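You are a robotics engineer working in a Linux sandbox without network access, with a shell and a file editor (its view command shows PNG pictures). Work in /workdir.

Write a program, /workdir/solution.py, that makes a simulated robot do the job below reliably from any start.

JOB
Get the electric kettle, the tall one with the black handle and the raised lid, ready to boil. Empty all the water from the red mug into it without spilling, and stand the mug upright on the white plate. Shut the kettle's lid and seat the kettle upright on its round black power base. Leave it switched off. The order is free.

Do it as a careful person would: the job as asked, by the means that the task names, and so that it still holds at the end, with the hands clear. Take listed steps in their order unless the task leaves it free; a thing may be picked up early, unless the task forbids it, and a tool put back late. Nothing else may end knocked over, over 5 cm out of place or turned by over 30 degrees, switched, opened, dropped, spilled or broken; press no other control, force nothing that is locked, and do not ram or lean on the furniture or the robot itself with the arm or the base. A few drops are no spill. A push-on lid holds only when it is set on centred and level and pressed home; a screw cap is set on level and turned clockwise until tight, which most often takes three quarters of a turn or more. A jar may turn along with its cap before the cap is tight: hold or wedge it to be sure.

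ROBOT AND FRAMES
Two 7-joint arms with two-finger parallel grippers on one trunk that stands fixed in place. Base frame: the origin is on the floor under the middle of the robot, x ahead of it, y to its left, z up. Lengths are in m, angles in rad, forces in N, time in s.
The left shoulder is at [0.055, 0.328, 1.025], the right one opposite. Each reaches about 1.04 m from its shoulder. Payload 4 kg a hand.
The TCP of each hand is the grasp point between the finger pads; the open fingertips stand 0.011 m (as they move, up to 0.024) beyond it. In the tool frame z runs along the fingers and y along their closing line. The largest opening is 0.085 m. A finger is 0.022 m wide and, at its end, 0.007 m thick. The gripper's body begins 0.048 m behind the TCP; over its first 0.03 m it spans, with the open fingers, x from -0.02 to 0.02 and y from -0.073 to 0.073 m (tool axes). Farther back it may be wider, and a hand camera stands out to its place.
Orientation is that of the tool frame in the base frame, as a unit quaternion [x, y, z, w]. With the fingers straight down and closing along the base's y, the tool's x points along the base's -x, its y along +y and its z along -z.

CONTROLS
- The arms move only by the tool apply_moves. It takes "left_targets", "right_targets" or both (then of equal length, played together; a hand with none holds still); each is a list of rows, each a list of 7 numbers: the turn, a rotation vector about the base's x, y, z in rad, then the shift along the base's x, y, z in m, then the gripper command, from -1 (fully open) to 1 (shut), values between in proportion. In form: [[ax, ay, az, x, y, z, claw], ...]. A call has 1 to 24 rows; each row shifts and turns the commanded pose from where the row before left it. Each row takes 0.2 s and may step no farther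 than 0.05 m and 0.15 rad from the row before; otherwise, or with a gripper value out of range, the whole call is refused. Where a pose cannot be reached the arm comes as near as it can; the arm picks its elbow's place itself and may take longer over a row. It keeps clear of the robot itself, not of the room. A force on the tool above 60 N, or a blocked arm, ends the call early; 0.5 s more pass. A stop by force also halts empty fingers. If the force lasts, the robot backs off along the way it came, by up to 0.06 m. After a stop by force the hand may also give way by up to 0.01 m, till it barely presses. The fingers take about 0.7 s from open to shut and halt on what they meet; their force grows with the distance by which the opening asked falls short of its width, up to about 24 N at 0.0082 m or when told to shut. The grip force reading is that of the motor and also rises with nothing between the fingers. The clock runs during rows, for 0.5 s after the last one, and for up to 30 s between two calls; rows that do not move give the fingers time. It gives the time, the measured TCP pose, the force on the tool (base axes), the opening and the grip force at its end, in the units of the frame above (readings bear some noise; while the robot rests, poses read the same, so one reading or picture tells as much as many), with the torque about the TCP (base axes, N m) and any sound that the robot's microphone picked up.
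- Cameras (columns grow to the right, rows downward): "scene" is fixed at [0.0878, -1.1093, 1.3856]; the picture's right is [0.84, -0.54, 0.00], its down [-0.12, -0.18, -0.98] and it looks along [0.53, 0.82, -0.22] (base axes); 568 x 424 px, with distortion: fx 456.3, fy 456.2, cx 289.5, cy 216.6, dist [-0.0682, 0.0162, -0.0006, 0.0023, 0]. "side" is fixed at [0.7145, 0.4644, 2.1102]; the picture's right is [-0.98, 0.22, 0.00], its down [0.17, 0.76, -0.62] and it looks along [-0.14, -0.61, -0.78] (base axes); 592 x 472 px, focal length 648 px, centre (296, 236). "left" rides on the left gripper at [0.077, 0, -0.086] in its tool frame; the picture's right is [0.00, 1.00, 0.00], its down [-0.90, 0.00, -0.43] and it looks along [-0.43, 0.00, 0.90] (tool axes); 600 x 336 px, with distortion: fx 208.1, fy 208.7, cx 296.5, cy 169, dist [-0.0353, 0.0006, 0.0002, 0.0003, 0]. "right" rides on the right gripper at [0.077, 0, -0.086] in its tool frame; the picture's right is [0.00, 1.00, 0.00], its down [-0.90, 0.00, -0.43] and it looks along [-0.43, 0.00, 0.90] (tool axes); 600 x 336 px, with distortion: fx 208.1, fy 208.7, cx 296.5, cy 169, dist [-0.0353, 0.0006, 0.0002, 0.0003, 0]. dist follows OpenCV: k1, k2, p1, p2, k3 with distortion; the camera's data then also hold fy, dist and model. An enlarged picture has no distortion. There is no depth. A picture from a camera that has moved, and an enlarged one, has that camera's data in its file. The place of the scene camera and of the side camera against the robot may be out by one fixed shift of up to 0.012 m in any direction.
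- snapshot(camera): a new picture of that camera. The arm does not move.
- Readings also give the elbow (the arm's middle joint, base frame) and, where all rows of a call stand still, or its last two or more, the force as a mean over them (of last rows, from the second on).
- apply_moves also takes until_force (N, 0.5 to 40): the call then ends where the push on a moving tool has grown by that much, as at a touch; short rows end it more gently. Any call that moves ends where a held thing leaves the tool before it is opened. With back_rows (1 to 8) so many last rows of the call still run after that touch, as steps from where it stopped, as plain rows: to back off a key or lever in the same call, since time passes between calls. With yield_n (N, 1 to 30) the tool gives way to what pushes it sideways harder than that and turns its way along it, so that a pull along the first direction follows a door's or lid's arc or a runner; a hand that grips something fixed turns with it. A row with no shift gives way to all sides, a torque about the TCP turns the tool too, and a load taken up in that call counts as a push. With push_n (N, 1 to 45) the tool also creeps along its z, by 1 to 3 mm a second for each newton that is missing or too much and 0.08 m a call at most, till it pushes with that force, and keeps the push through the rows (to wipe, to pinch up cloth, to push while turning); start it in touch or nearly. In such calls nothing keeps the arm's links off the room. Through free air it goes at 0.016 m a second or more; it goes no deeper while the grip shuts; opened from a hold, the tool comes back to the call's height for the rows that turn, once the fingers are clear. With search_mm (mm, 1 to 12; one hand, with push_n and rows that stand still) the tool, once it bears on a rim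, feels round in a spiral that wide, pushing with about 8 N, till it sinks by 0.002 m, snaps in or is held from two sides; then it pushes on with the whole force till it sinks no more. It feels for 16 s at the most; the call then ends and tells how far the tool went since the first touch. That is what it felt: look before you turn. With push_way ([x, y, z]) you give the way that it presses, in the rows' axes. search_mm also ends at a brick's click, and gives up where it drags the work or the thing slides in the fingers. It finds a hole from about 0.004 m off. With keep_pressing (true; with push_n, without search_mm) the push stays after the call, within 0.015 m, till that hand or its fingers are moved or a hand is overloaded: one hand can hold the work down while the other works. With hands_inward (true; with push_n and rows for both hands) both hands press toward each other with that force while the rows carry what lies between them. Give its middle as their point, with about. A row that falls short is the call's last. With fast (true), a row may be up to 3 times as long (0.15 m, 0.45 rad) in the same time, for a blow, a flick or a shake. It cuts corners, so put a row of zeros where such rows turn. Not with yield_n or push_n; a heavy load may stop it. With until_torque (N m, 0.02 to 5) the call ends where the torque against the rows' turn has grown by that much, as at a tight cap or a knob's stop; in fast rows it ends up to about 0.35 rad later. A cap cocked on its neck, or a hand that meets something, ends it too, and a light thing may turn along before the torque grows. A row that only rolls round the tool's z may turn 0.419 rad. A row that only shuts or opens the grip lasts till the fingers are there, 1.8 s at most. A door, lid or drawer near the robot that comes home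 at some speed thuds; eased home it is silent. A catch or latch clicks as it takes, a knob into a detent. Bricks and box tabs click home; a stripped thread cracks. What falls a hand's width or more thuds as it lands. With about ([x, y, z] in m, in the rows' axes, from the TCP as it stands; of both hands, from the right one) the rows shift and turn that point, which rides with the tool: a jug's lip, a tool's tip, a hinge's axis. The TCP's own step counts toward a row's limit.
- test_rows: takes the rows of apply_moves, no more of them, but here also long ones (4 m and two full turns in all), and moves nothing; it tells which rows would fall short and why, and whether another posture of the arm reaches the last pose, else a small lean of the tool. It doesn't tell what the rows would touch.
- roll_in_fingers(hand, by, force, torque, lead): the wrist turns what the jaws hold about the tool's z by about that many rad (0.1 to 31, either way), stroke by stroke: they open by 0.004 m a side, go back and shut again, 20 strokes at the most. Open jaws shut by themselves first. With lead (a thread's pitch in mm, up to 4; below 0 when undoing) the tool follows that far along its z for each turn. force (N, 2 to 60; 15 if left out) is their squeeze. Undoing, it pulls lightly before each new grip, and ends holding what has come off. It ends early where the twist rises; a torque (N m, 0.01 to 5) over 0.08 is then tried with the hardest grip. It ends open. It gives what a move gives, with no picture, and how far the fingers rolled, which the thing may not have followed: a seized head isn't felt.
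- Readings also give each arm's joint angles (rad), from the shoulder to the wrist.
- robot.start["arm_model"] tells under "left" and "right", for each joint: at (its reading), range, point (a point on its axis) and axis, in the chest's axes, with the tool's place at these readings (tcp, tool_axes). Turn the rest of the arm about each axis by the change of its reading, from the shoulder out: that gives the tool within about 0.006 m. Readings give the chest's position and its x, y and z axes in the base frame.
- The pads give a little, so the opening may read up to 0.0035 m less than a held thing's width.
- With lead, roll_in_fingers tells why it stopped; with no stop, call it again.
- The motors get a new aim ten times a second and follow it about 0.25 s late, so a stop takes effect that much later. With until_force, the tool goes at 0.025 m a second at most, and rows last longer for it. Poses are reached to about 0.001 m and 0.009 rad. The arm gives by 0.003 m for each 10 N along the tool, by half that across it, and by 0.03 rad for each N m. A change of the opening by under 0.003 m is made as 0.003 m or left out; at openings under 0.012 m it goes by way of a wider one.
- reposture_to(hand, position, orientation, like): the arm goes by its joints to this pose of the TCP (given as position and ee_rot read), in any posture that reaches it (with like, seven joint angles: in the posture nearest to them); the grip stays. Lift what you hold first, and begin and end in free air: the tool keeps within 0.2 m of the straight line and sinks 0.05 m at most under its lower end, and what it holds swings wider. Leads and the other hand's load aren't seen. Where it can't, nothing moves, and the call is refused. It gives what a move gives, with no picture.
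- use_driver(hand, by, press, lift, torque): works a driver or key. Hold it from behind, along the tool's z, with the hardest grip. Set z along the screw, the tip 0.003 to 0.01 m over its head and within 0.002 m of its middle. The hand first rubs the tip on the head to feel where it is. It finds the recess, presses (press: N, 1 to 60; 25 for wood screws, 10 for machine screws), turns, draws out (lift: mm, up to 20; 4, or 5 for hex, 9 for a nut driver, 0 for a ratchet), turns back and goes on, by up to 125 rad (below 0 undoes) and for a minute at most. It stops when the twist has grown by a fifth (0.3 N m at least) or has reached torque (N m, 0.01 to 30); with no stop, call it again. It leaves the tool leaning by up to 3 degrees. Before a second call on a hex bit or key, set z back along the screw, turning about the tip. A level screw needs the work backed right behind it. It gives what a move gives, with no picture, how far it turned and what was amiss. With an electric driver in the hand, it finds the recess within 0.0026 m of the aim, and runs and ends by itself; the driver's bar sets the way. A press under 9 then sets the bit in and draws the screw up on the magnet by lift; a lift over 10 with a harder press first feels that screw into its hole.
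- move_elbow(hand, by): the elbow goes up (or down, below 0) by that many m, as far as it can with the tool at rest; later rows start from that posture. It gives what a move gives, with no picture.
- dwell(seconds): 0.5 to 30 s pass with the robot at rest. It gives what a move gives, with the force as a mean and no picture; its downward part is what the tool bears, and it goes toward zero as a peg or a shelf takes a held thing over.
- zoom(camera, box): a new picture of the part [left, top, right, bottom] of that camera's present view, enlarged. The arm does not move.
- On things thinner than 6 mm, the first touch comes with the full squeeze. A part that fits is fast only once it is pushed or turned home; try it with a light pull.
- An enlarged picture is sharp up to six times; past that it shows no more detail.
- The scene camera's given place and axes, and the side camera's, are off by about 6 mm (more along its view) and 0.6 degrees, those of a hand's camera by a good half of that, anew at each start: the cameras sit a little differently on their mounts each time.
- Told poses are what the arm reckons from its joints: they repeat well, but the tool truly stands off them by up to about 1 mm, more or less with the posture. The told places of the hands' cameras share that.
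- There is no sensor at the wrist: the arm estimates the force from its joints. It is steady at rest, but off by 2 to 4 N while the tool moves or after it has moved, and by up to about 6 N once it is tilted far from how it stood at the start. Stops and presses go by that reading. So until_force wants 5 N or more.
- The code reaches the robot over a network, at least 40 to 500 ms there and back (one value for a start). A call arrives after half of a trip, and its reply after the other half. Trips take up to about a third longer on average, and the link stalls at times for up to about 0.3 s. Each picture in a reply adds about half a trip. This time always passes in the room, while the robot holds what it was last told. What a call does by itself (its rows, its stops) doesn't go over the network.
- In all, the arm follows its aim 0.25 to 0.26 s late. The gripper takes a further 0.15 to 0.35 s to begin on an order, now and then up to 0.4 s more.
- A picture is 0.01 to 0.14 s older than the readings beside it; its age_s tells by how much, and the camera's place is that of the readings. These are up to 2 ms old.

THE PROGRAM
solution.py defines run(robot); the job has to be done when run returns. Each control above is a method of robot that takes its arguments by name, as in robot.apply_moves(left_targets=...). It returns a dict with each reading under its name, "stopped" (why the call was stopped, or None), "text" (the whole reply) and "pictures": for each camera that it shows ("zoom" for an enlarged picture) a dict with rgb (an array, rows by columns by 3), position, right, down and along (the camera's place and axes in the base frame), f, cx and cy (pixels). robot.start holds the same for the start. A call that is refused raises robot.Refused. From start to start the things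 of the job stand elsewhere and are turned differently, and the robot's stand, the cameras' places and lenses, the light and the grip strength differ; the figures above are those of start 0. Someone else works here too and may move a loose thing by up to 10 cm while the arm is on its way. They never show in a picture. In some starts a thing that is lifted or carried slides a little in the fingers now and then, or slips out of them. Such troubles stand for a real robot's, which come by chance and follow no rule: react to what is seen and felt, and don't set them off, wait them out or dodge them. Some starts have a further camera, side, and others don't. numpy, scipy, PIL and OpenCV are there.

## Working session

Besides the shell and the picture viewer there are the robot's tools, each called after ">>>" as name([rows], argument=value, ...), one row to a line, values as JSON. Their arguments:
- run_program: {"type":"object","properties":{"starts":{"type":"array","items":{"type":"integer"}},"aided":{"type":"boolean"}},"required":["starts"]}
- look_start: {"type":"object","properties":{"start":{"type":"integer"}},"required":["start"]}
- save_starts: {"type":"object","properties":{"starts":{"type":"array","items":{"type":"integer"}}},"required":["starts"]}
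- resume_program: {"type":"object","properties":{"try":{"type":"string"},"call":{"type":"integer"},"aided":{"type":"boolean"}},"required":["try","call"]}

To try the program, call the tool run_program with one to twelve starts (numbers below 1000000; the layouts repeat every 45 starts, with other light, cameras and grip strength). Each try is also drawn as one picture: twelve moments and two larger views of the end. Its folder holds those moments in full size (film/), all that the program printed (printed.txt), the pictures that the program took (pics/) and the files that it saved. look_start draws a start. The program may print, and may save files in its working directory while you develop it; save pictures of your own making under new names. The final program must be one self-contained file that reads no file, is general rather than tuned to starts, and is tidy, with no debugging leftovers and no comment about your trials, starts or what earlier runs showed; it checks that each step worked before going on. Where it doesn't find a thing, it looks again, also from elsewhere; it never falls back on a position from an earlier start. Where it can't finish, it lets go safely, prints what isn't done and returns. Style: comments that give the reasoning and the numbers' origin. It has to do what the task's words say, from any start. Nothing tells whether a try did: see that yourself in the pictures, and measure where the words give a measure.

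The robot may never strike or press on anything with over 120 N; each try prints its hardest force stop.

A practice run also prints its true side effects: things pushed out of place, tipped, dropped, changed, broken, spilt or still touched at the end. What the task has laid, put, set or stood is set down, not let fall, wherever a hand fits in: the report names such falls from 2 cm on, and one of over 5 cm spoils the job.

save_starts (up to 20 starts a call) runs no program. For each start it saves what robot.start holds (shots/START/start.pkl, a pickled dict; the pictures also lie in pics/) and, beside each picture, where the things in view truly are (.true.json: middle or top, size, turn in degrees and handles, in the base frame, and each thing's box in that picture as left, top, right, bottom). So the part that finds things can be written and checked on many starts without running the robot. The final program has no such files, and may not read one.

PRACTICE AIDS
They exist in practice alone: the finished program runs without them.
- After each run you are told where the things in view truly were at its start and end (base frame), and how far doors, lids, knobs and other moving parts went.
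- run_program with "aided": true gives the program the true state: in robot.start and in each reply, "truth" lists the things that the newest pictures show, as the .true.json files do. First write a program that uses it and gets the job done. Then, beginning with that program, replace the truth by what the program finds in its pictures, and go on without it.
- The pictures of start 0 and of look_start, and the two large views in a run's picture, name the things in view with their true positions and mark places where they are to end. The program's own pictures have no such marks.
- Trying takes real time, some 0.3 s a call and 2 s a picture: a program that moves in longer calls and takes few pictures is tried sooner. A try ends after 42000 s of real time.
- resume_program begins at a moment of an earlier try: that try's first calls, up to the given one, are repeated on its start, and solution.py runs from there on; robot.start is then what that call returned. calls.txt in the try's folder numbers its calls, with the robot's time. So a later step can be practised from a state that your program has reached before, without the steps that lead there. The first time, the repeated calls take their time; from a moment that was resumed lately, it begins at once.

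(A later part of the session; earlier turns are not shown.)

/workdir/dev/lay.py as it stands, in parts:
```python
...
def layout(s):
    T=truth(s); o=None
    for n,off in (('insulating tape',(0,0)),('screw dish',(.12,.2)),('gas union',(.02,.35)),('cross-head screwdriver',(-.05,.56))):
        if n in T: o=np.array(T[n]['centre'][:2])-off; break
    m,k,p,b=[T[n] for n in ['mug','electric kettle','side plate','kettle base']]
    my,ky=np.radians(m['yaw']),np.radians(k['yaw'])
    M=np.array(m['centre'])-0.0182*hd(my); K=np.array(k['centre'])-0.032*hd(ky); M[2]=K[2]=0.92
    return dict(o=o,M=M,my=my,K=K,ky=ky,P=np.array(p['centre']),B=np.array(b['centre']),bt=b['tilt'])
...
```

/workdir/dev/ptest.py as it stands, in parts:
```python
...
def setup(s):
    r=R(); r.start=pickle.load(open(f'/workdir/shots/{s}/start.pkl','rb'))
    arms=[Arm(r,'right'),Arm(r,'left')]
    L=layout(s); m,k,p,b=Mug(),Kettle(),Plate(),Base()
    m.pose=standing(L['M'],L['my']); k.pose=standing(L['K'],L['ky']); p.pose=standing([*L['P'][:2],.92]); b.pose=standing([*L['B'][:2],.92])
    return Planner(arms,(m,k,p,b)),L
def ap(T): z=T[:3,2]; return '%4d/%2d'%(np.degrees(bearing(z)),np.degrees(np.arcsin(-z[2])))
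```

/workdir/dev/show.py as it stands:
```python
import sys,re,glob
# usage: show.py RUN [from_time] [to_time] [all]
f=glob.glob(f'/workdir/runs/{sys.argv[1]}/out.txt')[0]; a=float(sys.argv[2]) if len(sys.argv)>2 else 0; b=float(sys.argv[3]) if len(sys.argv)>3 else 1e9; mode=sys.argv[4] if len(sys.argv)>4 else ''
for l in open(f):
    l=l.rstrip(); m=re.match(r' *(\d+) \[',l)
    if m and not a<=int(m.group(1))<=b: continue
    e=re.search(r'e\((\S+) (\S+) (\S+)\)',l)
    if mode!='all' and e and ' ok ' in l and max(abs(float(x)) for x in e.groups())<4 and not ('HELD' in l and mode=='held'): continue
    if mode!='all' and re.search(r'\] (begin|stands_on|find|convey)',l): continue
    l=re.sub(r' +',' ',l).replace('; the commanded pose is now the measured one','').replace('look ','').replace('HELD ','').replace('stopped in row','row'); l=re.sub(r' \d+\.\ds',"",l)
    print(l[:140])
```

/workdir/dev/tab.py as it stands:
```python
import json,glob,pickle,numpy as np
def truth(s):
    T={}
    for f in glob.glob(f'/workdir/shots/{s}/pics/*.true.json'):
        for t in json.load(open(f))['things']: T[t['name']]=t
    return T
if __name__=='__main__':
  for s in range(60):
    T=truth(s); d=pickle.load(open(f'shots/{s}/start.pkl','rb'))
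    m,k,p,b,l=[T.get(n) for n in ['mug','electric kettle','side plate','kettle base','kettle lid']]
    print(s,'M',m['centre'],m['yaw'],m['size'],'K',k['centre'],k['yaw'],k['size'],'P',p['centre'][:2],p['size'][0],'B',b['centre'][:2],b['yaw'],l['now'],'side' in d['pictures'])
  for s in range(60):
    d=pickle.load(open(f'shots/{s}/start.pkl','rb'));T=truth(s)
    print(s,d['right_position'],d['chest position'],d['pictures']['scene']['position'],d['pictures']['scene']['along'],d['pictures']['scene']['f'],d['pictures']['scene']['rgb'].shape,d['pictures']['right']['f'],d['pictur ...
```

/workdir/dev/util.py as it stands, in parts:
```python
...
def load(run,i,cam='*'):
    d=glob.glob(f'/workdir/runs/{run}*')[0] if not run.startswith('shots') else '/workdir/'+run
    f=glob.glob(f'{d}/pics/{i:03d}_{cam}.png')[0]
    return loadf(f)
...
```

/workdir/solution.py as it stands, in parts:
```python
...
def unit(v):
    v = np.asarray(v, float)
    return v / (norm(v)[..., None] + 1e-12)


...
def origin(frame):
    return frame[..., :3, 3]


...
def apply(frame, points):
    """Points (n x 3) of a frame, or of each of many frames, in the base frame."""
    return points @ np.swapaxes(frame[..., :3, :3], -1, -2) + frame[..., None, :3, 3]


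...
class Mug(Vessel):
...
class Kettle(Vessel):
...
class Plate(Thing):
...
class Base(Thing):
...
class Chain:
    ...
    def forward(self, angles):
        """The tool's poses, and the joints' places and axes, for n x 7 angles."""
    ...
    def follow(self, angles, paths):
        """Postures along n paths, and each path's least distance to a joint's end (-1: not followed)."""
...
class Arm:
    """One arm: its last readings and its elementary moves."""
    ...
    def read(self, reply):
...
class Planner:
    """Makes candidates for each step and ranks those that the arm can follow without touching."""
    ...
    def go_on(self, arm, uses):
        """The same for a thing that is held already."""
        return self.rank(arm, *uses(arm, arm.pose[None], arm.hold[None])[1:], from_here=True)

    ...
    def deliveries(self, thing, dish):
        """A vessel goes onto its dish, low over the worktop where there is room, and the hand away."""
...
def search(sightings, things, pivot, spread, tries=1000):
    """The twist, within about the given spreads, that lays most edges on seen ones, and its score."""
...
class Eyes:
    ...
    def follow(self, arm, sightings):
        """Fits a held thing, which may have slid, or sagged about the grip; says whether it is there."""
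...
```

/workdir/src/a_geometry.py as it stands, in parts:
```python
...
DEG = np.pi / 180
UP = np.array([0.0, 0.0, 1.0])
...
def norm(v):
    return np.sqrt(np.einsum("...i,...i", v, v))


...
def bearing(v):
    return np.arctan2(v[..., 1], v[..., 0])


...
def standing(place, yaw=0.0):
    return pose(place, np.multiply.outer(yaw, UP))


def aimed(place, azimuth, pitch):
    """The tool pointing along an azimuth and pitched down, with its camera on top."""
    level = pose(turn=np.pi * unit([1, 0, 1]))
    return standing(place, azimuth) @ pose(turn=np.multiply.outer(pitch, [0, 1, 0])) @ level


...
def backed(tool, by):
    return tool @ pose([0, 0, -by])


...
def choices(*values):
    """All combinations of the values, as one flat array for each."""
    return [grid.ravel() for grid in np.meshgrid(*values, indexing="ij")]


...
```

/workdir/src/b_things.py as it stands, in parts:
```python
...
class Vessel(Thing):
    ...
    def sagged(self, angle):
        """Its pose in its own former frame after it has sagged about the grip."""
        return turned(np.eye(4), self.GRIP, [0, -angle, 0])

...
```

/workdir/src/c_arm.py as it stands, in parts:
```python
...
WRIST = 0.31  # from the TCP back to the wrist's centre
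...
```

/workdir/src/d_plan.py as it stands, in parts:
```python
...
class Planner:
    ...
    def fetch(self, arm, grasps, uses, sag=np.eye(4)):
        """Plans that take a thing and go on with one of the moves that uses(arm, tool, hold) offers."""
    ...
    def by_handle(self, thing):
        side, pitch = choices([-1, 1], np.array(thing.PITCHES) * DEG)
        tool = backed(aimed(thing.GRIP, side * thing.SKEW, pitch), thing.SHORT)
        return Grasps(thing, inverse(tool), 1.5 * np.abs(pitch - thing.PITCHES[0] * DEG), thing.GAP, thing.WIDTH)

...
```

View /workdir/runs/022_start30/film.png

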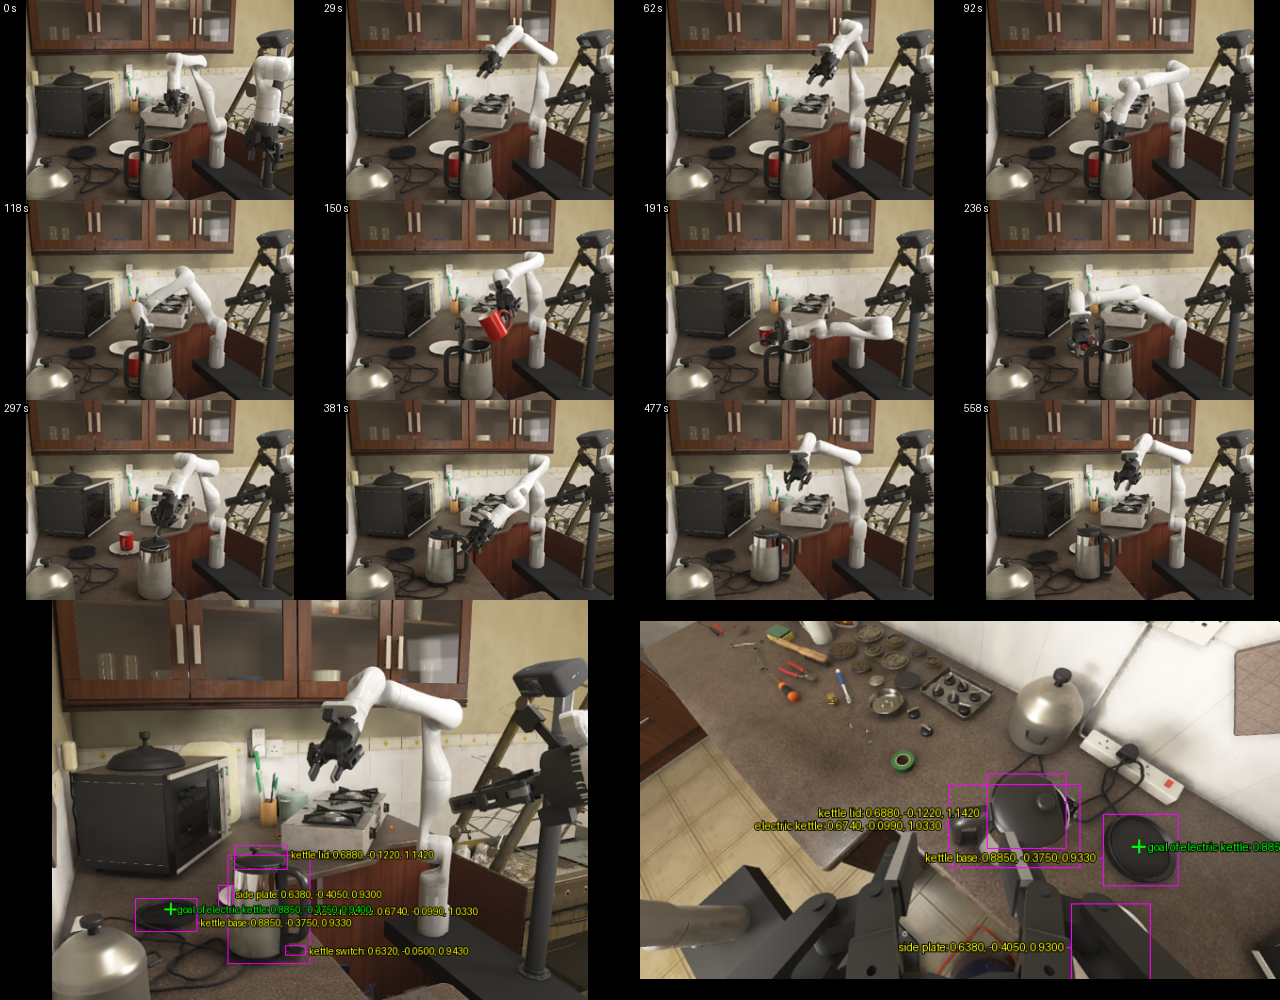

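```bash
cd /workdir && cat dev/ptest.py | head -40; cat > v/torque.py <<'E'
import pickle,sys,re,numpy as np
sys.path.insert(0,'/workdir')
exec(open('/workdir/runs/022_start30/solution.py').read().split('# ======== dev only')[0])
np.set_printoptions(precision=2,suppress=True,linewidth=200)
class R: pass
def torques(ch,q,hold,W=17):
    tool,P,A=ch.forward(q)
    com=apply(tool@hold,np.array([[0.005,0,0.08]]))[:,0]
    z=tool[:,:3,2]; W6=P[:,5]
    u=unit(P[:,3]-P[:,1]); f=unit(P[:,5]-P[:,3])
    ms=[(1,1.1636,P[:,1]+.0996*u),(2,1.1636,P[:,1]+.328*u),(3,.93,P[:,3]+.0755*f),(4,.678,P[:,3]+.272*f),(5,.678,W6+.0455*z),(6,.5,W6+.136*z),(6,1.0,W6+.22*z)]
    own=np.zeros((len(q),7)); ld=np.zeros((len(q),7))
    for j in range(7):
        for k,m,c in ms:
            if k>=j: own[:,j]+=np.einsum('ni,ni->n',A[:,j],np.cross(c-P[:,j],[0,0,-9.81*m]))
        ld[:,j]=np.einsum('ni,ni->n',A[:,j],np.cross(com-P[:,j],[0,0,-W]))
    return own,ld
for s in (30,10,36,0,4,20,2,27,7):
    LOG,V=pickle.load(open(f'/workdir/runs/022_start{s}/log.pkl','rb'))
    r=R(); r.start=pickle.load(open(f'/workdir/shots/{s}/start.pkl','rb'))
    arms=Arm(r,'right'),Arm(r,'left'); things=Mug(),Kettle(),Plate(),Base(); pl=Planner(arms,things)
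    txt=open(f'/workdir/runs/022_start{s}/out.txt').read()
    m=re.search(r'#(\d+)\n[^\n]*convey right  power base',txt)
    if not m: print(s,'none'); continue
    e=LOG[int(m.group(1))]['after']
    for t in things: t.pose=e['things'][t.name]
    things[1].lid=0; a=arms[0]; a.pose,a.angles,a.gap,_,a.hold=e['arms']['right']; a.load=things[1]
    p=pl.go_on(a,pl.deliveries(things[1],things[3]))[0]
    path=np.concatenate(p.paths[:4]); q,_=a.chain.follow(a.angles[None],path[None]); q=q[0]
    own,ld=torques(a.chain,q,a.hold)
    print(s,'blocked' if 'blocked' in txt else 'ok','base',things[3].place,'tcp',origin(path[-1]),'q',q[-1]); 
    for i in (0,8,12,15,-1): print('     total',(own+ld)[i],'load',ld[i])
E
python v/torque.py
```

```text
import sys,pickle,time,glob,os
os.environ.setdefault('OMP_NUM_THREADS','1'); os.environ.setdefault('OPENBLAS_NUM_THREADS','1')
sys.path.insert(0,'/workdir/dev')
exec(''.join(open(f).read() for f in sorted(glob.glob('/workdir/src/[a-d]_*.py'))))
from lay import layout
class R: pass
def setup(s):
    r=R(); r.start=pickle.load(open(f'/workdir/shots/{s}/start.pkl','rb'))
    arms=[Arm(r,'right'),Arm(r,'left')]
    L=layout(s); m,k,p,b=Mug(),Kettle(),Plate(),Base()
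    m.pose=standing(L['M'],L['my']); k.pose=standing(L['K'],L['ky']); p.pose=standing([*L['P'][:2],.92]); b.pose=standing([*L['B'][:2],.92])
    return Planner(arms,(m,k,p,b)),L
def ap(T): z=T[:3,2]; return '%4d/%2d'%(np.degrees(bearing(z)),np.degrees(np.arcsin(-z[2])))
30 blocked base [ 0.88 -0.44  0.92] tcp [ 0.83 -0.51  1.11] q [ 0.02  0.71  0.17  0.96  0.51  0.8  -0.85]
     total [ 0.   28.75 -0.67 20.19 -1.99  4.08  1.26] load [ 0.   11.57 -0.29  9.37 -0.75  2.9   1.26]
     total [ 0.   30.44 -1.45 20.52 -1.65  4.78  1.26] load [ 0.   12.01 -0.62  9.49 -0.51  3.3   1.26]
     total [ 0.   35.17 -2.25 20.72 -1.82  5.11  1.26] load [ 0.   13.25 -0.98  9.56 -0.61  3.49  1.26]
     total [ 0.   38.44 -2.55 20.71 -2.12  5.25  1.26] load [ 0.   14.1  -1.14  9.55 -0.81  3.57  1.26]
     total [ 0.   38.44 -2.72 20.63 -2.07  5.    1.26] load [ 0.   14.09 -1.21  9.52 -0.78  3.43  1.26]
10 blocked base [ 0.79 -0.52  0.92] tcp [ 0.83 -0.49  1.14] q [ 0.07  0.74  0.18  0.8   0.51  0.98 -0.89]
     total [ 0.   32.43 -4.58 16.29 -6.28  1.26 -1.  ] load [ 0.    9.88 -2.84  6.02 -4.17  0.49 -1.  ]
     total [ 0.   29.65 -4.   17.47 -5.77  2.01 -1.  ] load [ 0.    9.5  -2.39  6.82 -3.93  0.98 -1.  ]
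     total [ 0.   33.28 -4.32 18.28 -5.29  3.11 -1.  ] load [ 0.   10.86 -2.66  7.38 -3.68  1.7  -1.  ]
     total [ 0.   36.63 -4.41 18.38 -5.11  3.71 -1.  ] load [ 0.   11.93 -2.87  7.5  -3.57  2.1  -1.  ]
     total [ 0.   36.52 -4.55 18.48 -5.13  3.37 -1.  ] load [ 0.   11.89 -2.91  7.53 -3.59  1.87 -1.  ]
36 blocked base [ 0.82 -0.45  0.93] tcp [ 0.82 -0.52  1.14] q [-0.2   0.55  0.2   1.31 -0.9   0.36  0.89]
     total [ 0.   35.18  6.81 17.54  6.49  0.95  1.28] load [ 0.   11.02  3.9   6.87  4.43  0.33  1.28]
     total [ 0.   32.44  2.94 19.07  5.43  1.57  1.28] load [ 0.   11.43  1.97  7.95  3.84  0.72  1.28]
     total [ 0.   33.92  0.71 20.13  4.33  3.09  1.28] load [ 0.   12.6   0.91  8.73  3.21  1.7   1.28]
     total [ 0.   35.3  -0.92 20.52  3.7   4.43  1.28] load [ 0.   13.27  0.15  9.05  2.84  2.58  1.28]
     total [ 0.   35.47  0.   20.47  3.39  3.9   1.28] load [ 0.   13.24  0.56  9.1   2.64  2.23  1.28]
0 blocked base [ 0.82 -0.57  0.92] tcp [ 0.85 -0.52  1.14] q [-0.14  0.7   0.07  0.89  0.21  0.71 -0.33]
     total [ 0.   28.17 -0.57 19.52 -3.72  3.98 -1.03] load [ 0.   10.7  -0.65  8.36 -2.78  2.28 -1.03]
     total [ 0.   29.41 -0.84 20.22 -2.93  5.3  -1.03] load [ 0.   11.17 -0.75  8.82 -2.31  3.18 -1.03]
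     total [ 0.   34.59 -1.4  20.51 -2.69  5.74 -1.03] load [ 0.   12.57 -1.17  8.98 -2.17  3.5  -1.03]
     total [ 0.   38.24 -1.85 20.46 -2.73  5.85 -1.03] load [ 0.   13.49 -1.52  8.96 -2.2   3.58 -1.03]
     total [ 0.   38.19 -1.99 20.51 -2.7   5.77 -1.03] load [ 0.   13.47 -1.58  8.98 -2.18  3.52 -1.03]
4 ok base [ 0.79 -0.35  0.92] tcp [ 0.81 -0.26  1.11] q [ 0.25  0.57  0.06  1.2   0.5   0.61 -0.71]
     total [ 0.   28.16 -4.2  15.34 -6.37 -0.13 -1.26] load [ 0.    8.24 -2.5   5.35 -4.25 -0.48 -1.26]
     total [ 0.   28.74 -3.25 17.75 -5.44  1.84 -1.26] load [ 0.    9.46 -2.05  7.   -3.86  0.79 -1.26]
     total [ 0.   32.06 -2.57 19.12 -4.48  3.56 -1.26] load [ 0.   11.13 -1.82  7.95 -3.34  1.94 -1.26]
     total [ 0.   34.32 -2.02 19.66 -4.01  4.38 -1.26] load [ 0.   12.07 -1.64  8.32 -3.08  2.5  -1.26]
     total [ 0.   34.33 -2.33 19.49 -3.89  4.13 -1.26] load [ 0.   12.01 -1.78  8.27 -3.    2.33 -1.26]
20 ok base [ 0.77 -0.38  0.92] tcp [ 0.76 -0.47  1.11] q [-0.04  0.44  0.29  1.43 -0.47  0.45  0.44]
     total [ 0.   31.38  7.98 14.63  6.61  0.27  1.3 ] load [ 0.    8.49  4.1   4.96  4.38 -0.23  1.31]
     total [ 0.   29.06  3.69 17.47  5.72  1.48  1.3 ] load [0.   9.53 2.22 6.78 4.03 0.55 1.31]
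     total [ 0.   30.72  0.76 19.45  4.05  3.91  1.3 ] load [ 0.   11.44  0.84  8.26  3.12  2.17  1.31]
     total [ 0.   31.76 -1.44 20.1   2.92  5.5   1.3 ] load [ 0.   12.22 -0.2   8.83  2.45  3.29  1.31]
     total [ 0.   32.   -1.05 19.9   2.77  5.38  1.3 ] load [ 0.   12.23 -0.02  8.79  2.34  3.21  1.31]
2 ok base [ 0.68 -0.62  0.92] tcp [ 0.74 -0.59  1.13] q [ 0.18  0.71  0.64  0.97  0.28  0.98 -0.98]
     total [ 0.   22.87  0.19 20.01  1.39  4.38 -1.11] load [ 0.    9.98  0.05  9.24  0.42  3.04 -1.11]
     total [ 0.   26.62 -4.08 20.03 -2.45  5.78 -1.11] load [ 0.    9.4  -2.13  8.78 -2.06  3.52 -1.11]
     total [ 0.   26.76 -8.   18.01 -4.39  4.05 -1.11] load [ 0.    7.94 -3.93  7.51 -3.22  2.3  -1.11]
     total [ 0.   31.43 -8.85 16.58 -5.36  3.28 -1.11] load [ 0.    9.12 -4.49  6.69 -3.76  1.79 -1.11]
     total [ 0.   31.54 -8.56 16.74 -5.44  2.79 -1.11] load [ 0.    9.2  -4.38  6.66 -3.8   1.46 -1.11]
27 ok base [ 0.72 -0.47  0.92] tcp [ 0.75 -0.38  1.12] q [ 0.41  0.42  0.63  1.52 -0.33  0.42  0.08]
     total [ 0.   26.71  0.81 18.17  4.75  1.32 -1.27] load [ 0.   10.76  0.5   8.37  2.72  1.23 -1.27]
     total [ 0.   23.77 -0.61 20.29  1.58  4.48 -1.27] load [ 0.   10.12 -0.33  9.41  0.47  3.15 -1.27]
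     total [ 0.   24.43 -3.02 20.39 -0.52  6.34 -1.27] load [ 0.    9.24 -1.55  9.26 -0.92  4.13 -1.27]
     total [ 0.   26.17 -5.63 19.94 -1.31  6.46 -1.27] load [ 0.    9.04 -2.82  8.93 -1.43  4.1  -1.27]
     total [ 0.   26.86 -5.35 19.65 -1.35  6.46 -1.27] load [ 0.    9.34 -2.72  8.8  -1.44  4.09 -1.27]
7 ok base [ 0.73 -0.36  0.93] tcp [ 0.77 -0.29  1.12] q [ 0.32  0.49  0.11  1.31  0.67  0.7  -0.99]
     total [ 0.   28.45 -3.66 15.08 -6.44 -0.35 -1.21] load [ 0.    8.41 -2.31  5.18 -4.24 -0.6  -1.21]
     total [ 0.   28.14 -3.11 17.04 -5.91  1.18 -1.21] load [ 0.    9.06 -1.99  6.49 -4.07  0.38 -1.21]
     total [ 0.   29.83 -2.82 18.23 -5.24  2.37 -1.21] load [ 0.   10.08 -1.88  7.32 -3.73  1.16 -1.21]
     total [ 0.   31.18 -2.61 18.76 -4.88  3.03 -1.21] load [ 0.   10.72 -1.82  7.68 -3.54  1.6  -1.21]
     total [ 0.   31.18 -2.88 18.54 -4.75  2.62 -1.21] load [ 0.   10.66 -1.95  7.61 -3.45  1.33 -1.21]
```

```bash
cd /workdir
python dev/show.py 022_start36 0 9999 held | grep -v 'test left' | awk '/seat_kettle/{f=1} f' | head -14 | cut -c1-130; python dev/show.py 022_start0 0 9999 held | grep -v 'test left' | awk '/seat_kettle/{f=1} f' | grep -v 'stops so' | head -40 | cut -c1-130; cat > v/dist.py <<'E'
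import sys; sys.path.insert(0,'/workdir/dev')
import numpy as np
from lay import layout
D=[];K=[]
for s in range(45):
    L=layout(s); D.append((round(float(np.hypot(L['B'][0]-.055,L['B'][1]+.328)),3),s)); K.append((round(float(np.hypot(L['K'][0]-.055,L['K'][1]+.328)),2),s))
print(sorted(D)); print([k for k,s in sorted(K)])
E
python v/dist.py
```

```text
 255 [237/162] seat_kettle
 255 [243/168] on seat [-0.16 0.526 -0.03 ] tilt 9.8 False
 255 [253/178] plan right cost 0.3 az 63 pitch 40
 278 [272/189] lift right F [-2. -1. 4.] gap 0.026
 281 [276/192] kettle ok a0.74/1039 e(0 -1 -0) y-29/-28 t9/9 gap0.0312 F[ -1. 0. -15.] #64
 286 [277/192] > appl stops so far: 1
 286 [277/192] > appl row 9 (right hand): the arm was blocked
 286 [277/192] RETRY row 9 (right hand): the arm was blocked [ 0. -1. -10.] 0.0319
 286 [277/192] seat_kettle
 288 [279/192] > appl stops so far: 2
 288 [279/192] > appl row 6 (right hand): the arm was blocked
 288 [279/192] RETRY row 6 (right hand): the arm was blocked [ 1. -3. -9.] 0.0324
 288 [279/192] seat_kettle
 288 [279/192] put_back right F [ 1. -3. -9.] gap 0.0324
 444 [370/268] seat_kettle
 444 [378/276] on seat [-0.164 0.486 -0.014] tilt 0.3 False
 444 [394/292] plan right cost 0.1 az 18 pitch 40
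 480 [418/308] lift right F [ 0. -3. 1.] gap 0.026
 484 [423/312] kettle ok a0.73/1305 e(-2 -1 -1) y112/112 t9/10 gap0.0316 F[ 1. -2. -16.] #81
 489 [428/316] kettle ok a0.74/1354 e(-2 -0 -1) y111/111 t19/19 gap0.0369 F[ 2. -1. -17.] #82
 493 [433/320] kettle ok a0.73/1321 e(-1 -1 -0) y111/111 t19/19 gap0.0369 F[ -1. 0. -17.] #83
 497 [439/324] kettle ok a0.72/1311 e(-1 0 -0) y111/111 t19/19 gap0.0372 F[ 1. -1. -17.] #84
 506 [447/331] kettle ok a0.72/1173 e(-1 -0 -0) y92/92 t20/20 gap0.0376 F[ 0. -2. -17.] #86
 515 [450/333] > appl row 22 (right hand): the arm was blocked
 515 [450/333] RETRY row 22 (right hand): the arm was blocked [ 1. 1. -12.] 0.0356
 515 [450/333] seat_kettle
 517 [452/333] > appl row 5 (right hand): the arm was blocked
 517 [452/333] RETRY row 5 (right hand): the arm was blocked [ 0. 0. -10.] 0.0356
 517 [452/333] seat_kettle
 520 [454/333] > appl row 5 (right hand): the arm was blocked
 520 [454/333] RETRY row 5 (right hand): the arm was blocked [ -1. 0. -11.] 0.0356
 520 [454/333] seat_kettle
 520 [454/333] put_back right F [ -1. 0. -11.] gap 0.0356
 533 [457/333] release right F [ 1. -1. -11.] gap 0.026
 534 [476/351] identify kettle NOT SEEN a0.19/751 e(-102 263 -30) y1/-174 t0/26 #89
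 534 [476/351] kettle NOT SEEN a0.19/751 e(28 -42 37) y115/-174 t20/26 #90
 555 [479/351] RETRY no way found to carry it on [ 0. -1. 0.] 0.0464
 555 [479/351] seat_kettle
 555 [483/355] kettle ok a0.62/1307 e(20 34 -0) y111/-173 t0/0 #91
 555 [487/359] power base ok a0.72/778 e(-4 1 0) t0/0 #92
 555 [487/359] on seat [-0.23 0.568 -0.013] tilt 0.4 False
 555 [495/367] kettle ok a0.59/1454 e(20 34 -0) y111/-173 t0/0 #94
 555 [503/375] power base ok a0.72/777 e(-4 1 0) t0/0 #96
 555 [503/375] plan right cost 0.1 az 17 pitch 40
 570 [515/383] kettle ok a0.56/1506 e(20 34 -0) y110/-173 t0/0 #98
 576 [520/387] RETRY the kettle has moved [ 0. -2. 1.] 0.0464
 586 [523/387] seat_kettle
 586 [531/395] power base ok a0.73/776 e(-4 1 0) t0/0 #101
 586 [531/395] on seat [-0.23 0.567 -0.014] tilt 0.2 False
 586 [547/411] power base ok a0.73/777 e(-4 1 0) t0/0 #105
 586 [547/411] plan right cost 0.8 az 93 pitch 40
 622 [570/426] lift right F [ 3. -0. 2.] gap 0.026
 626 [575/430] kettle ok a0.70/1274 e(-1 -0 0) y-174/-174 t10/10 gap0.0312 F[ 2. -2. -13.] #110
 631 [580/434] kettle ok a0.67/1303 e(-1 0 1) y-175/-175 t19/18 gap0.0364 F[ 1. -0. -15.] #111
[(0.659, 13), (0.663, 1), (0.669, 38), (0.679, 7), (0.681, 27), (0.688, 2), (0.701, 39), (0.71, 15), (0.721, 20), (0.722, 3), (0.736, 42), (0.738, 4), (0.74, 26), (0.75, 9), (0.752, 25), (0.758, 10), (0.758, 44), (0.759, 29), (0.759, 32), (0.764, 23), (0.765, 33), (0.767, 6), (0.767, 16), (0.776, 12), (0.78, 36), (0.785, 11), (0.79, 18), (0.799, 24), (0.805, 17), (0.805, 35), (0.809, 0), (0.816, 43), (0.828, 40), (0.838, 30), (0.839, 22), (0.844, 31), (0.853, 37), (0.868, 8), (0.872, 28), (0.878, 19), (0.878, 34), (0.882, 41), (0.886, 5), (0.894, 21), (0.907, 14)]
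[0.43, 0.52, 0.53, 0.54, 0.56, 0.56, 0.57, 0.57, 0.58, 0.58, 0.59, 0.59, 0.6, 0.6, 0.6, 0.6, 0.61, 0.62, 0.62, 0.63, 0.63, 0.63, 0.63, 0.64, 0.64, 0.64, 0.64, 0.65, 0.65, 0.65, 0.65, 0.66, 0.66, 0.66, 0.67, 0.67, 0.67, 0.68, 0.68, 0.7, 0.7, 0.71, 0.72, 0.72, 0.72]
```

```bash
cd /workdir && cat > v/tq2.py <<'E'
import sys,pickle,glob
exec(open('/workdir/dev/ptest.py').read().split('def ap(')[0])
np.set_printoptions(precision=2,suppress=True,linewidth=200)
pl,L=setup(0); arm=pl.arms[0]; ch=arm.chain; S=ch.shoulder
def torques(q,com,W=17):
    tool,P,A=ch.forward(q)
    z=tool[:,:3,2]; W6=P[:,5]; u=unit(P[:,3]-P[:,1]); f=unit(P[:,5]-P[:,3])
    ms=[(1,1.1636,P[:,1]+.0996*u),(2,1.1636,P[:,1]+.328*u),(3,.93,P[:,3]+.0755*f),(4,.678,P[:,3]+.272*f),(5,.678,W6+.0455*z),(6,.5,W6+.136*z),(6,1.0,W6+.22*z),(6,W/9.81,com)]
    t=np.zeros((len(q),7))
    for j in range(7):
        for k,m,c in ms:
            if k>=j: t[:,j]+=np.einsum('ni,ni->n',A[:,j],np.cross(c-P[:,j],[0,0,-9.81*m]))
    return t
def analytic(tool,com,swing,W=17):
    Wr=origin(backed(tool,WRIST)); v=Wr-S; D=norm(v); e=unit(v)
    c=(.4208**2+D**2-.3143**2)/(2*.4208*D); ok=(D<.715); c=np.clip(c,-1,1); s=np.sqrt(1-c*c)
    up=unit(UP-e*e[...,2:]); sd=np.cross(up,e)
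    E=S+.4208*(c[...,None]*e+s[...,None]*(np.cos(swing)[...,None]*up+np.sin(swing)[...,None]*sd))
    u=unit(E-S); f=unit(Wr-E); z=tool[...,:3,2]
    ms=[(1.1636,S+.0996*u),(1.1636,S+.328*u),(.93,E+.0755*f),(.678,E+.272*f),(.678,Wr+.0455*z),(.5,Wr+.136*z),(1.,Wr+.22*z),(W/9.81,com)]
    M=sum(np.cross(c-S,[0,0,-9.81*m]) for m,c in ms); a2=unit(np.cross(UP,u))
    Mw=sum(np.cross(c-Wr,[0,0,-9.81*m]) for m,c in ms[4:]); a6=unit(np.cross(f,z))
    return np.where(ok,np.abs((M*a2).sum(-1)),99),np.abs((Mw*a6).sum(-1)),np.abs((Mw*f).sum(-1)),E[...,2],Wr[...,2]
for name,skews in (('side',[-94,94]),('diag',[-135,135]),('behind',[180])):
  for sw in ([0],[-30,0,30],np.arange(-60,61,15),np.arange(-90,91,15)):
    row=[]
    for d in (.75,.8,.85,.9):
        yaw,skew,pitch,swing=choices(np.arange(-180,180,10)*DEG,np.array(skews)*DEG,np.array([0,10,20,30,40,50])*DEG,np.array(sw)*DEG)
        K=standing([S[0]+d,S[1],.965],yaw); tool=K@aimed(Kettle.GRIP,skew,pitch); com=apply(K,np.array([[.01,0,.08]]))[:,0]
        t2,t6,t5,ez,wz=analytic(tool,com,swing); i=np.argmin(t2+100*(np.maximum(t5,t6)>8.6))
        row.append('%4.1f (y%4.0f az%4.0f p%2.0f sw%3.0f w%.1f/%.1f ez%.2f)'%(t2[i],yaw[i]/DEG,bearing(tool[i,:3,2])/DEG,pitch[i]/DEG,swing[i]/DEG,t5[i],t6[i],ez[i]))
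    print(name,max(sw),*row)
E
python v/tq2.py
```

```text
side 0 31.3 (y 130 az  36 p20 sw  0 w3.8/3.4 ez1.40) 34.3 (y 130 az  36 p20 sw  0 w3.9/2.6 ez1.38) 37.4 (y 120 az  26 p10 sw  0 w2.2/6.0 ez1.35) 40.3 (y 120 az  26 p10 sw  0 w2.3/5.1 ez1.32)
side 30 25.3 (y 130 az  36 p20 sw-30 w0.7/3.3 ez1.37) 29.8 (y 130 az  36 p10 sw-30 w0.8/6.7 ez1.33) 33.7 (y 130 az  36 p10 sw-30 w1.2/5.6 ez1.31) 37.6 (y 130 az  36 p10 sw-30 w1.7/3.9 ez1.29)
side 60 23.3 (y 130 az  36 p10 sw-60 w2.3/6.9 ez1.26) 27.1 (y 130 az  36 p10 sw-60 w1.8/8.4 ez1.24) 31.2 (y 130 az  36 p10 sw-60 w1.1/1.6 ez1.23) 35.3 (y 130 az  36 p 0 sw-60 w0.5/7.3 ez1.19)
side 90 23.3 (y 130 az  36 p10 sw-60 w2.3/6.9 ez1.26) 27.1 (y 130 az  36 p10 sw-60 w1.8/8.4 ez1.24) 30.9 (y 130 az  36 p 0 sw-75 w2.1/7.8 ez1.14) 34.9 (y 130 az  36 p 0 sw-75 w1.2/5.8 ez1.14)
diag 0 28.8 (y 150 az  15 p20 sw  0 w1.2/7.4 ez1.42) 31.9 (y 150 az  15 p20 sw  0 w1.3/6.9 ez1.41) 34.9 (y 150 az  15 p20 sw  0 w1.3/6.0 ez1.39) 37.9 (y 150 az  15 p10 sw  0 w1.3/8.3 ez1.36)
diag 30 20.7 (y 160 az  25 p20 sw-30 w0.4/8.4 ez1.39) 25.5 (y 160 az  25 p20 sw-30 w0.2/7.3 ez1.37) 30.1 (y 160 az  25 p20 sw-30 w0.1/4.6 ez1.35) 34.4 (y 160 az  25 p20 sw-30 w0.5/0.4 ez1.33)
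diag 60 19.3 (y 160 az  25 p20 sw-45 w2.2/4.5 ez1.34) 23.6 (y-160 az -25 p10 sw 60 w3.8/4.0 ez1.26) 27.4 (y 160 az  25 p10 sw-60 w3.2/3.5 ez1.25) 31.4 (y 160 az  25 p10 sw-60 w2.5/2.4 ez1.23)
diag 90 19.3 (y 160 az  25 p20 sw-45 w2.2/4.5 ez1.34) 23.6 (y-160 az -25 p10 sw 60 w3.8/4.0 ez1.26) 27.4 (y 160 az  25 p10 sw-60 w3.2/3.5 ez1.25) 31.3 (y 160 az  25 p 0 sw-75 w3.7/3.4 ez1.15)
behind 0 27.9 (y-170 az  10 p20 sw  0 w2.6/7.8 ez1.43) 31.0 (y-170 az  10 p20 sw  0 w2.6/7.4 ez1.41) 34.1 (y-170 az  10 p20 sw  0 w2.6/6.7 ez1.40) 37.1 (y-170 az  10 p20 sw  0 w2.6/5.3 ez1.38)
behind 30 19.1 (y 170 az -10 p20 sw 30 w1.8/7.6 ez1.39) 24.1 (y 170 az -10 p20 sw 30 w1.6/7.1 ez1.38) 28.8 (y 170 az -10 p20 sw 30 w1.4/6.4 ez1.36) 33.2 (y 170 az -10 p20 sw 30 w1.1/4.6 ez1.35)
behind 60 18.1 (y 170 az -10 p20 sw 45 w3.8/2.6 ez1.35) 22.4 (y-160 az  20 p10 sw-60 w2.4/4.4 ez1.26) 26.3 (y-160 az  20 p10 sw-60 w1.9/3.8 ez1.25) 30.4 (y-160 az  20 p10 sw-60 w1.2/2.4 ez1.23)
behind 90 18.1 (y 170 az -10 p20 sw 45 w3.8/2.6 ez1.35) 22.4 (y-160 az  20 p10 sw-60 w2.4/4.4 ez1.26) 26.3 (y-160 az  20 p10 sw-60 w1.9/3.8 ez1.25) 30.2 (y-160 az  20 p 0 sw-75 w2.5/3.8 ez1.15)
```

```bash
cd /workdir && cat dev/aid.py dev/lay.py; sed -n 10,40p dev/ptest.py; cat > v/l2.py <<'E'
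exec(open('/workdir/dev/ptest.py').read().split('def ap(')[0])
for s in range(45):
    pl,L=setup(s); a=pl.arms[0]
    P=pl.fetch(a,pl.by_handle(pl.mug),pl.pours,pl.mug.sagged(pl.mug.SAG))
    print(s,'K',L['K'][:2].round(2),'ky %4.0f'%(L['ky']/DEG),'M',L['M'][:2].round(2),'my %4.0f'%(L['my']/DEG),'B',L['B'][:2].round(2),'P',L['P'][:2].round(2),'pour %.1f'%(P[0].cost if P else 99),flush=True)
E
python v/l2.py
```

```text
class Spy:
    """Dev only: keeps the truth of every reply and prints what is worth knowing."""
    def __init__(s, robot):
        s.r = robot; s.start = robot.start; s.Refused = robot.Refused; s.T = {}; s.n = 0; s.pics = []; s.last = {}; s.t = 0
        s.take(robot.start, 'start')
    def take(s, r, name):
        s.t = r.get('time', s.t); s.fresh = set()
        for t in r.get('truth', []): s.T[t['name']] = t; s.fresh.add(t['name'])
        for l in r['text'].split('\n'):
            if not l.startswith(('time', 'left_', 'right_', 'chest', 'truth', 'right joints', 'left joints')) and name not in ('zoom', 'snapshot', 'start') and 'would reach' not in l and 'every row' not in l and 'as much as was asked' not in l:
                print(f'   [{s.n}] >', l[:250])
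        return r
    def __getattr__(s, name):
        def call(**k):
            s.n += 1
            return s.take(getattr(s.r, name)(**k), name)
        return call
    def brief(s):
        f = lambda n: (s.T[n]['centre'], s.T[n].get('yaw'), s.T[n].get('tilt')) if n in s.T else None
        return f"t{s.t} M{f('mug')} K{f('electric kettle')} lid {s.T.get('kettle lid', {}).get('now')}"


def true_pose(T, name):
    t = T[{'mug': 'mug', 'kettle': 'electric kettle', 'plate': 'side plate', 'power base': 'kettle base'}[name]]
    c, yaw = np.array(t['centre']), t['yaw'] * DEG
    if name == 'mug':
        return standing(c - 0.0182 * heading(yaw) - 0.047 * UP, yaw)
    if name == 'kettle':
        if t['tilt'] == 0 or 'kettle switch' not in T:
            return standing(c - 0.032 * heading(yaw) - 0.111 * UP, yaw)
        z = unit(np.array(T['kettle lid']['pivot']) - T['kettle switch']['pivot'])
        x = unit(heading(yaw) - z * (z @ heading(yaw))); out = np.eye(4); out[:3, :3] = np.column_stack([x, np.cross(z, x), z])
        out[:3, 3] = c - 0.032 * x - 0.111 * z
        return out
    return standing(c - (0.01 if name == 'plate' else 0.0115) * UP)
import sys; sys.path.insert(0,'/workdir/dev')
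from tab import truth
import numpy as np
def hd(a): return np.array([np.cos(a),np.sin(a),0])
def layout(s):
    T=truth(s); o=None
    for n,off in (('insulating tape',(0,0)),('screw dish',(.12,.2)),('gas union',(.02,.35)),('cross-head screwdriver',(-.05,.56))):
        if n in T: o=np.array(T[n]['centre'][:2])-off; break
    m,k,p,b=[T[n] for n in ['mug','electric kettle','side plate','kettle base']]
    my,ky=np.radians(m['yaw']),np.radians(k['yaw'])
    M=np.array(m['centre'])-0.0182*hd(my); K=np.array(k['centre'])-0.032*hd(ky); M[2]=K[2]=0.92
    return dict(o=o,M=M,my=my,K=K,ky=ky,P=np.array(p['centre']),B=np.array(b['centre']),bt=b['tilt'])
if __name__=='__main__':
  import cv2
  im=np.full((1000,1400,3),255,np.uint8)
  def uv(p): return (int(500-p[1]*900),int(550-p[0]*900))
  for s in range(45):
    L=layout(s); o=L['o']
    f=lambda v:'(%5.2f %5.2f)'%tuple(v[:2])
    print(s,'o',f(o),'M',f(L['M']),int(np.degrees(L['my'])),'K',f(L['K']),int(np.degrees(L['ky'])),'P',f(L['P']),'B',f(L['B']),L['bt'])
    for n,c,r in (('M',(0,0,255),.039),('K',(0,160,0),.066),('P',(255,0,0),.1),('B',(0,0,0),.078)):
        cv2.circle(im,uv(L[n][:2]-o),int(r*900),c,1); cv2.putText(im,str(s),uv(L[n][:2]-o),0,0.4,c,1)
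  cv2.line(im,uv((.44,.5)),uv((.44,-1)),(0,0,0),2); cv2.line(im,uv((-.15,.5)),uv((-.15,-1)),(0,0,0),2)
  cv2.circle(im,uv((.13,-.85)),6,(255,0,255),-1); cv2.circle(im,uv((.35,-.17)),90,(255,0,255),2)
  cv2.imwrite('/workdir/v/a.png',im[100:800,500:])
    L=layout(s); m,k,p,b=Mug(),Kettle(),Plate(),Base()
    m.pose=standing(L['M'],L['my']); k.pose=standing(L['K'],L['ky']); p.pose=standing([*L['P'][:2],.92]); b.pose=standing([*L['B'][:2],.92])
    return Planner(arms,(m,k,p,b)),L
def ap(T): z=T[:3,2]; return '%4d/%2d'%(np.degrees(bearing(z)),np.degrees(np.arcsin(-z[2])))
0 K [ 0.66 -0.08] ky -170 M [ 0.51 -0.27] my  126 B [ 0.83 -0.57] P [ 0.57 -0.51] pour 99.0
1 K [ 0.57 -0.03] ky -167 M [ 0.48 -0.2 ] my -165 B [ 0.71 -0.41] P [ 0.51 -0.39] pour 6.6
2 K [0.57 0.01] ky  153 M [ 0.53 -0.17] my  -28 B [ 0.68 -0.62] P [ 0.56 -0.47] pour 1.5
3 K [ 0.64 -0.  ] ky  162 M [ 0.47 -0.21] my  -20 B [ 0.76 -0.49] P [ 0.5  -0.47] pour 2.2
4 K [ 0.55 -0.06] ky   23 M [ 0.57 -0.23] my  -84 B [ 0.79 -0.35] P [ 0.57 -0.56] pour 3.4
5 K [0.61 0.03] ky   80 M [ 0.62 -0.14] my  -86 B [ 0.94 -0.39] P [ 0.64 -0.39] pour 2.9
6 K [ 0.57 -0.05] ky   20 M [ 0.53 -0.27] my   -6 B [ 0.77 -0.61] P [ 0.53 -0.46] pour 5.0
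7 K [ 0.58 -0.12] ky   73 M [ 0.47 -0.39] my -141 B [ 0.73 -0.36] P [ 0.52 -0.62] pour 99.0
8 K [ 0.48 -0.26] ky    5 M [ 0.47 -0.46] my -138 B [ 0.76 -0.84] P [ 0.44 -0.73] pour 99.0
9 K [0.59 0.02] ky -105 M [ 0.5  -0.26] my    3 B [ 0.8  -0.38] P [ 0.56 -0.51] pour 99.0
10 K [ 0.6  -0.03] ky   14 M [ 0.5  -0.19] my   25 B [ 0.79 -0.52] P [ 0.55 -0.5 ] pour 99.0
11 K [ 0.66 -0.02] ky  113 M [ 0.51 -0.19] my -122 B [ 0.84 -0.33] P [ 0.55 -0.47] pour 3.8
12 K [0.6  0.02] ky  159 M [ 0.52 -0.21] my   15 B [ 0.81 -0.52] P [ 0.56 -0.48] pour 99.0
13 K [ 0.55 -0.  ] ky  -94 M [ 0.53 -0.24] my  -95 B [ 0.71 -0.39] P [ 0.51 -0.52] pour 99.0
14 K [ 0.56 -0.01] ky  159 M [ 0.55 -0.24] my  147 B [ 0.93 -0.56] P [ 0.6  -0.44] pour 99.0
15 K [ 0.62 -0.02] ky  123 M [ 0.44 -0.25] my   90 B [ 0.76 -0.33] P [ 0.48 -0.48] pour 99.0
16 K [ 0.57 -0.07] ky  124 M [ 0.56 -0.28] my  108 B [ 0.8  -0.53] P [ 0.55 -0.46] pour 99.0
17 K [ 0.64 -0.02] ky  140 M [ 0.52 -0.23] my  -62 B [ 0.83 -0.56] P [ 0.56 -0.5 ] pour 2.4
18 K [ 0.62 -0.02] ky    9 M [ 0.59 -0.27] my   49 B [ 0.84 -0.25] P [ 0.71 -0.49] pour 99.0
19 K [ 0.58 -0.05] ky  -45 M [ 0.53 -0.29] my   -5 B [ 0.88 -0.63] P [ 0.55 -0.52] pour 11.7
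20 K [0.55 0.01] ky   -7 M [ 0.56 -0.3 ] my   70 B [ 0.77 -0.38] P [ 0.58 -0.53] pour 1.1
21 K [ 0.59 -0.  ] ky  -83 M [ 0.5  -0.31] my  175 B [ 0.91 -0.6 ] P [ 0.57 -0.55] pour 4.0
22 K [0.64 0.02] ky   78 M [ 0.67 -0.17] my   78 B [ 0.89 -0.39] P [ 0.62 -0.34] pour 99.0
23 K [ 0.62 -0.01] ky -107 M [ 0.54 -0.38] my  129 B [ 0.82 -0.4 ] P [ 0.65 -0.6 ] pour 99.0
24 K [ 0.59 -0.08] ky   29 M [ 0.47 -0.28] my  103 B [ 0.8  -0.62] P [ 0.51 -0.58] pour 99.0
25 K [0.6  0.01] ky  -88 M [ 0.46 -0.03] my   88 B [ 0.79 -0.5 ] P [ 0.52 -0.49] pour 1.6
26 K [0.58 0.04] ky  -87 M [ 0.49 -0.23] my   42 B [ 0.76 -0.55] P [ 0.5  -0.49] pour 3.1
27 K [0.62 0.01] ky  172 M [ 0.49 -0.22] my  102 B [ 0.72 -0.47] P [ 0.52 -0.52] pour 99.0
28 K [0.66 0.03] ky   74 M [ 0.58 -0.17] my   20 B [ 0.91 -0.5 ] P [ 0.65 -0.36] pour 99.0
29 K [ 0.55 -0.11] ky  -16 M [ 0.5  -0.36] my   65 B [ 0.8  -0.49] P [ 0.55 -0.64] pour 1.5
30 K [0.64 0.07] ky  -10 M [ 0.68 -0.12] my  -99 B [ 0.88 -0.44] P [ 0.64 -0.4 ] pour 5.5
31 K [0.65 0.09] ky  -96 M [ 0.6  -0.19] my  -14 B [ 0.9  -0.37] P [ 0.65 -0.4 ] pour 99.0
32 K [ 0.57 -0.09] ky -174 M [ 0.53 -0.23] my  -90 B [ 0.79 -0.5 ] P [ 0.57 -0.43] pour 99.0
33 K [0.62 0.03] ky -173 M [ 0.45 -0.2 ] my   50 B [ 0.79 -0.55] P [ 0.5  -0.51] pour 99.0
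34 K [0.67 0.03] ky  138 M [ 0.64 -0.19] my  -16 B [ 0.93 -0.38] P [ 0.64 -0.49] pour 7.8
35 K [ 0.56 -0.09] ky   88 M [ 0.53 -0.26] my   34 B [ 0.83 -0.54] P [ 0.55 -0.46] pour 99.0
36 K [0.65 0.07] ky -120 M [ 0.66 -0.19] my  131 B [ 0.82 -0.45] P [ 0.68 -0.48] pour 99.0
37 K [ 0.57 -0.22] ky   96 M [ 0.71 -0.21] my   94 B [ 0.9  -0.47] P [ 0.61 -0.66] pour 99.0
38 K [ 0.59 -0.01] ky -101 M [ 0.48 -0.28] my -174 B [ 0.72 -0.26] P [ 0.62 -0.58] pour 6.6
39 K [0.58 0.02] ky  -90 M [ 0.46 -0.07] my  -90 B [ 0.76 -0.33] P [ 0.51 -0.33] pour 99.0
40 K [0.62 0.04] ky  -24 M [ 0.62 -0.14] my  -82 B [ 0.88 -0.36] P [ 0.65 -0.39] pour 99.0
41 K [0.67 0.02] ky -180 M [ 0.6  -0.16] my   19 B [ 0.94 -0.31] P [ 0.65 -0.37] pour 99.0
42 K [ 0.53 -0.13] ky   39 M [ 0.51 -0.33] my -162 B [ 0.74 -0.58] P [ 0.52 -0.52] pour 2.0
43 K [ 0.61 -0.04] ky  166 M [ 0.55 -0.23] my    8 B [ 0.84 -0.54] P [ 0.56 -0.5 ] pour 99.0
44 K [ 0.63 -0.08] ky   47 M [ 0.53 -0.23] my  -90 B [ 0.79 -0.52] P [ 0.55 -0.44] pour 99.0
```

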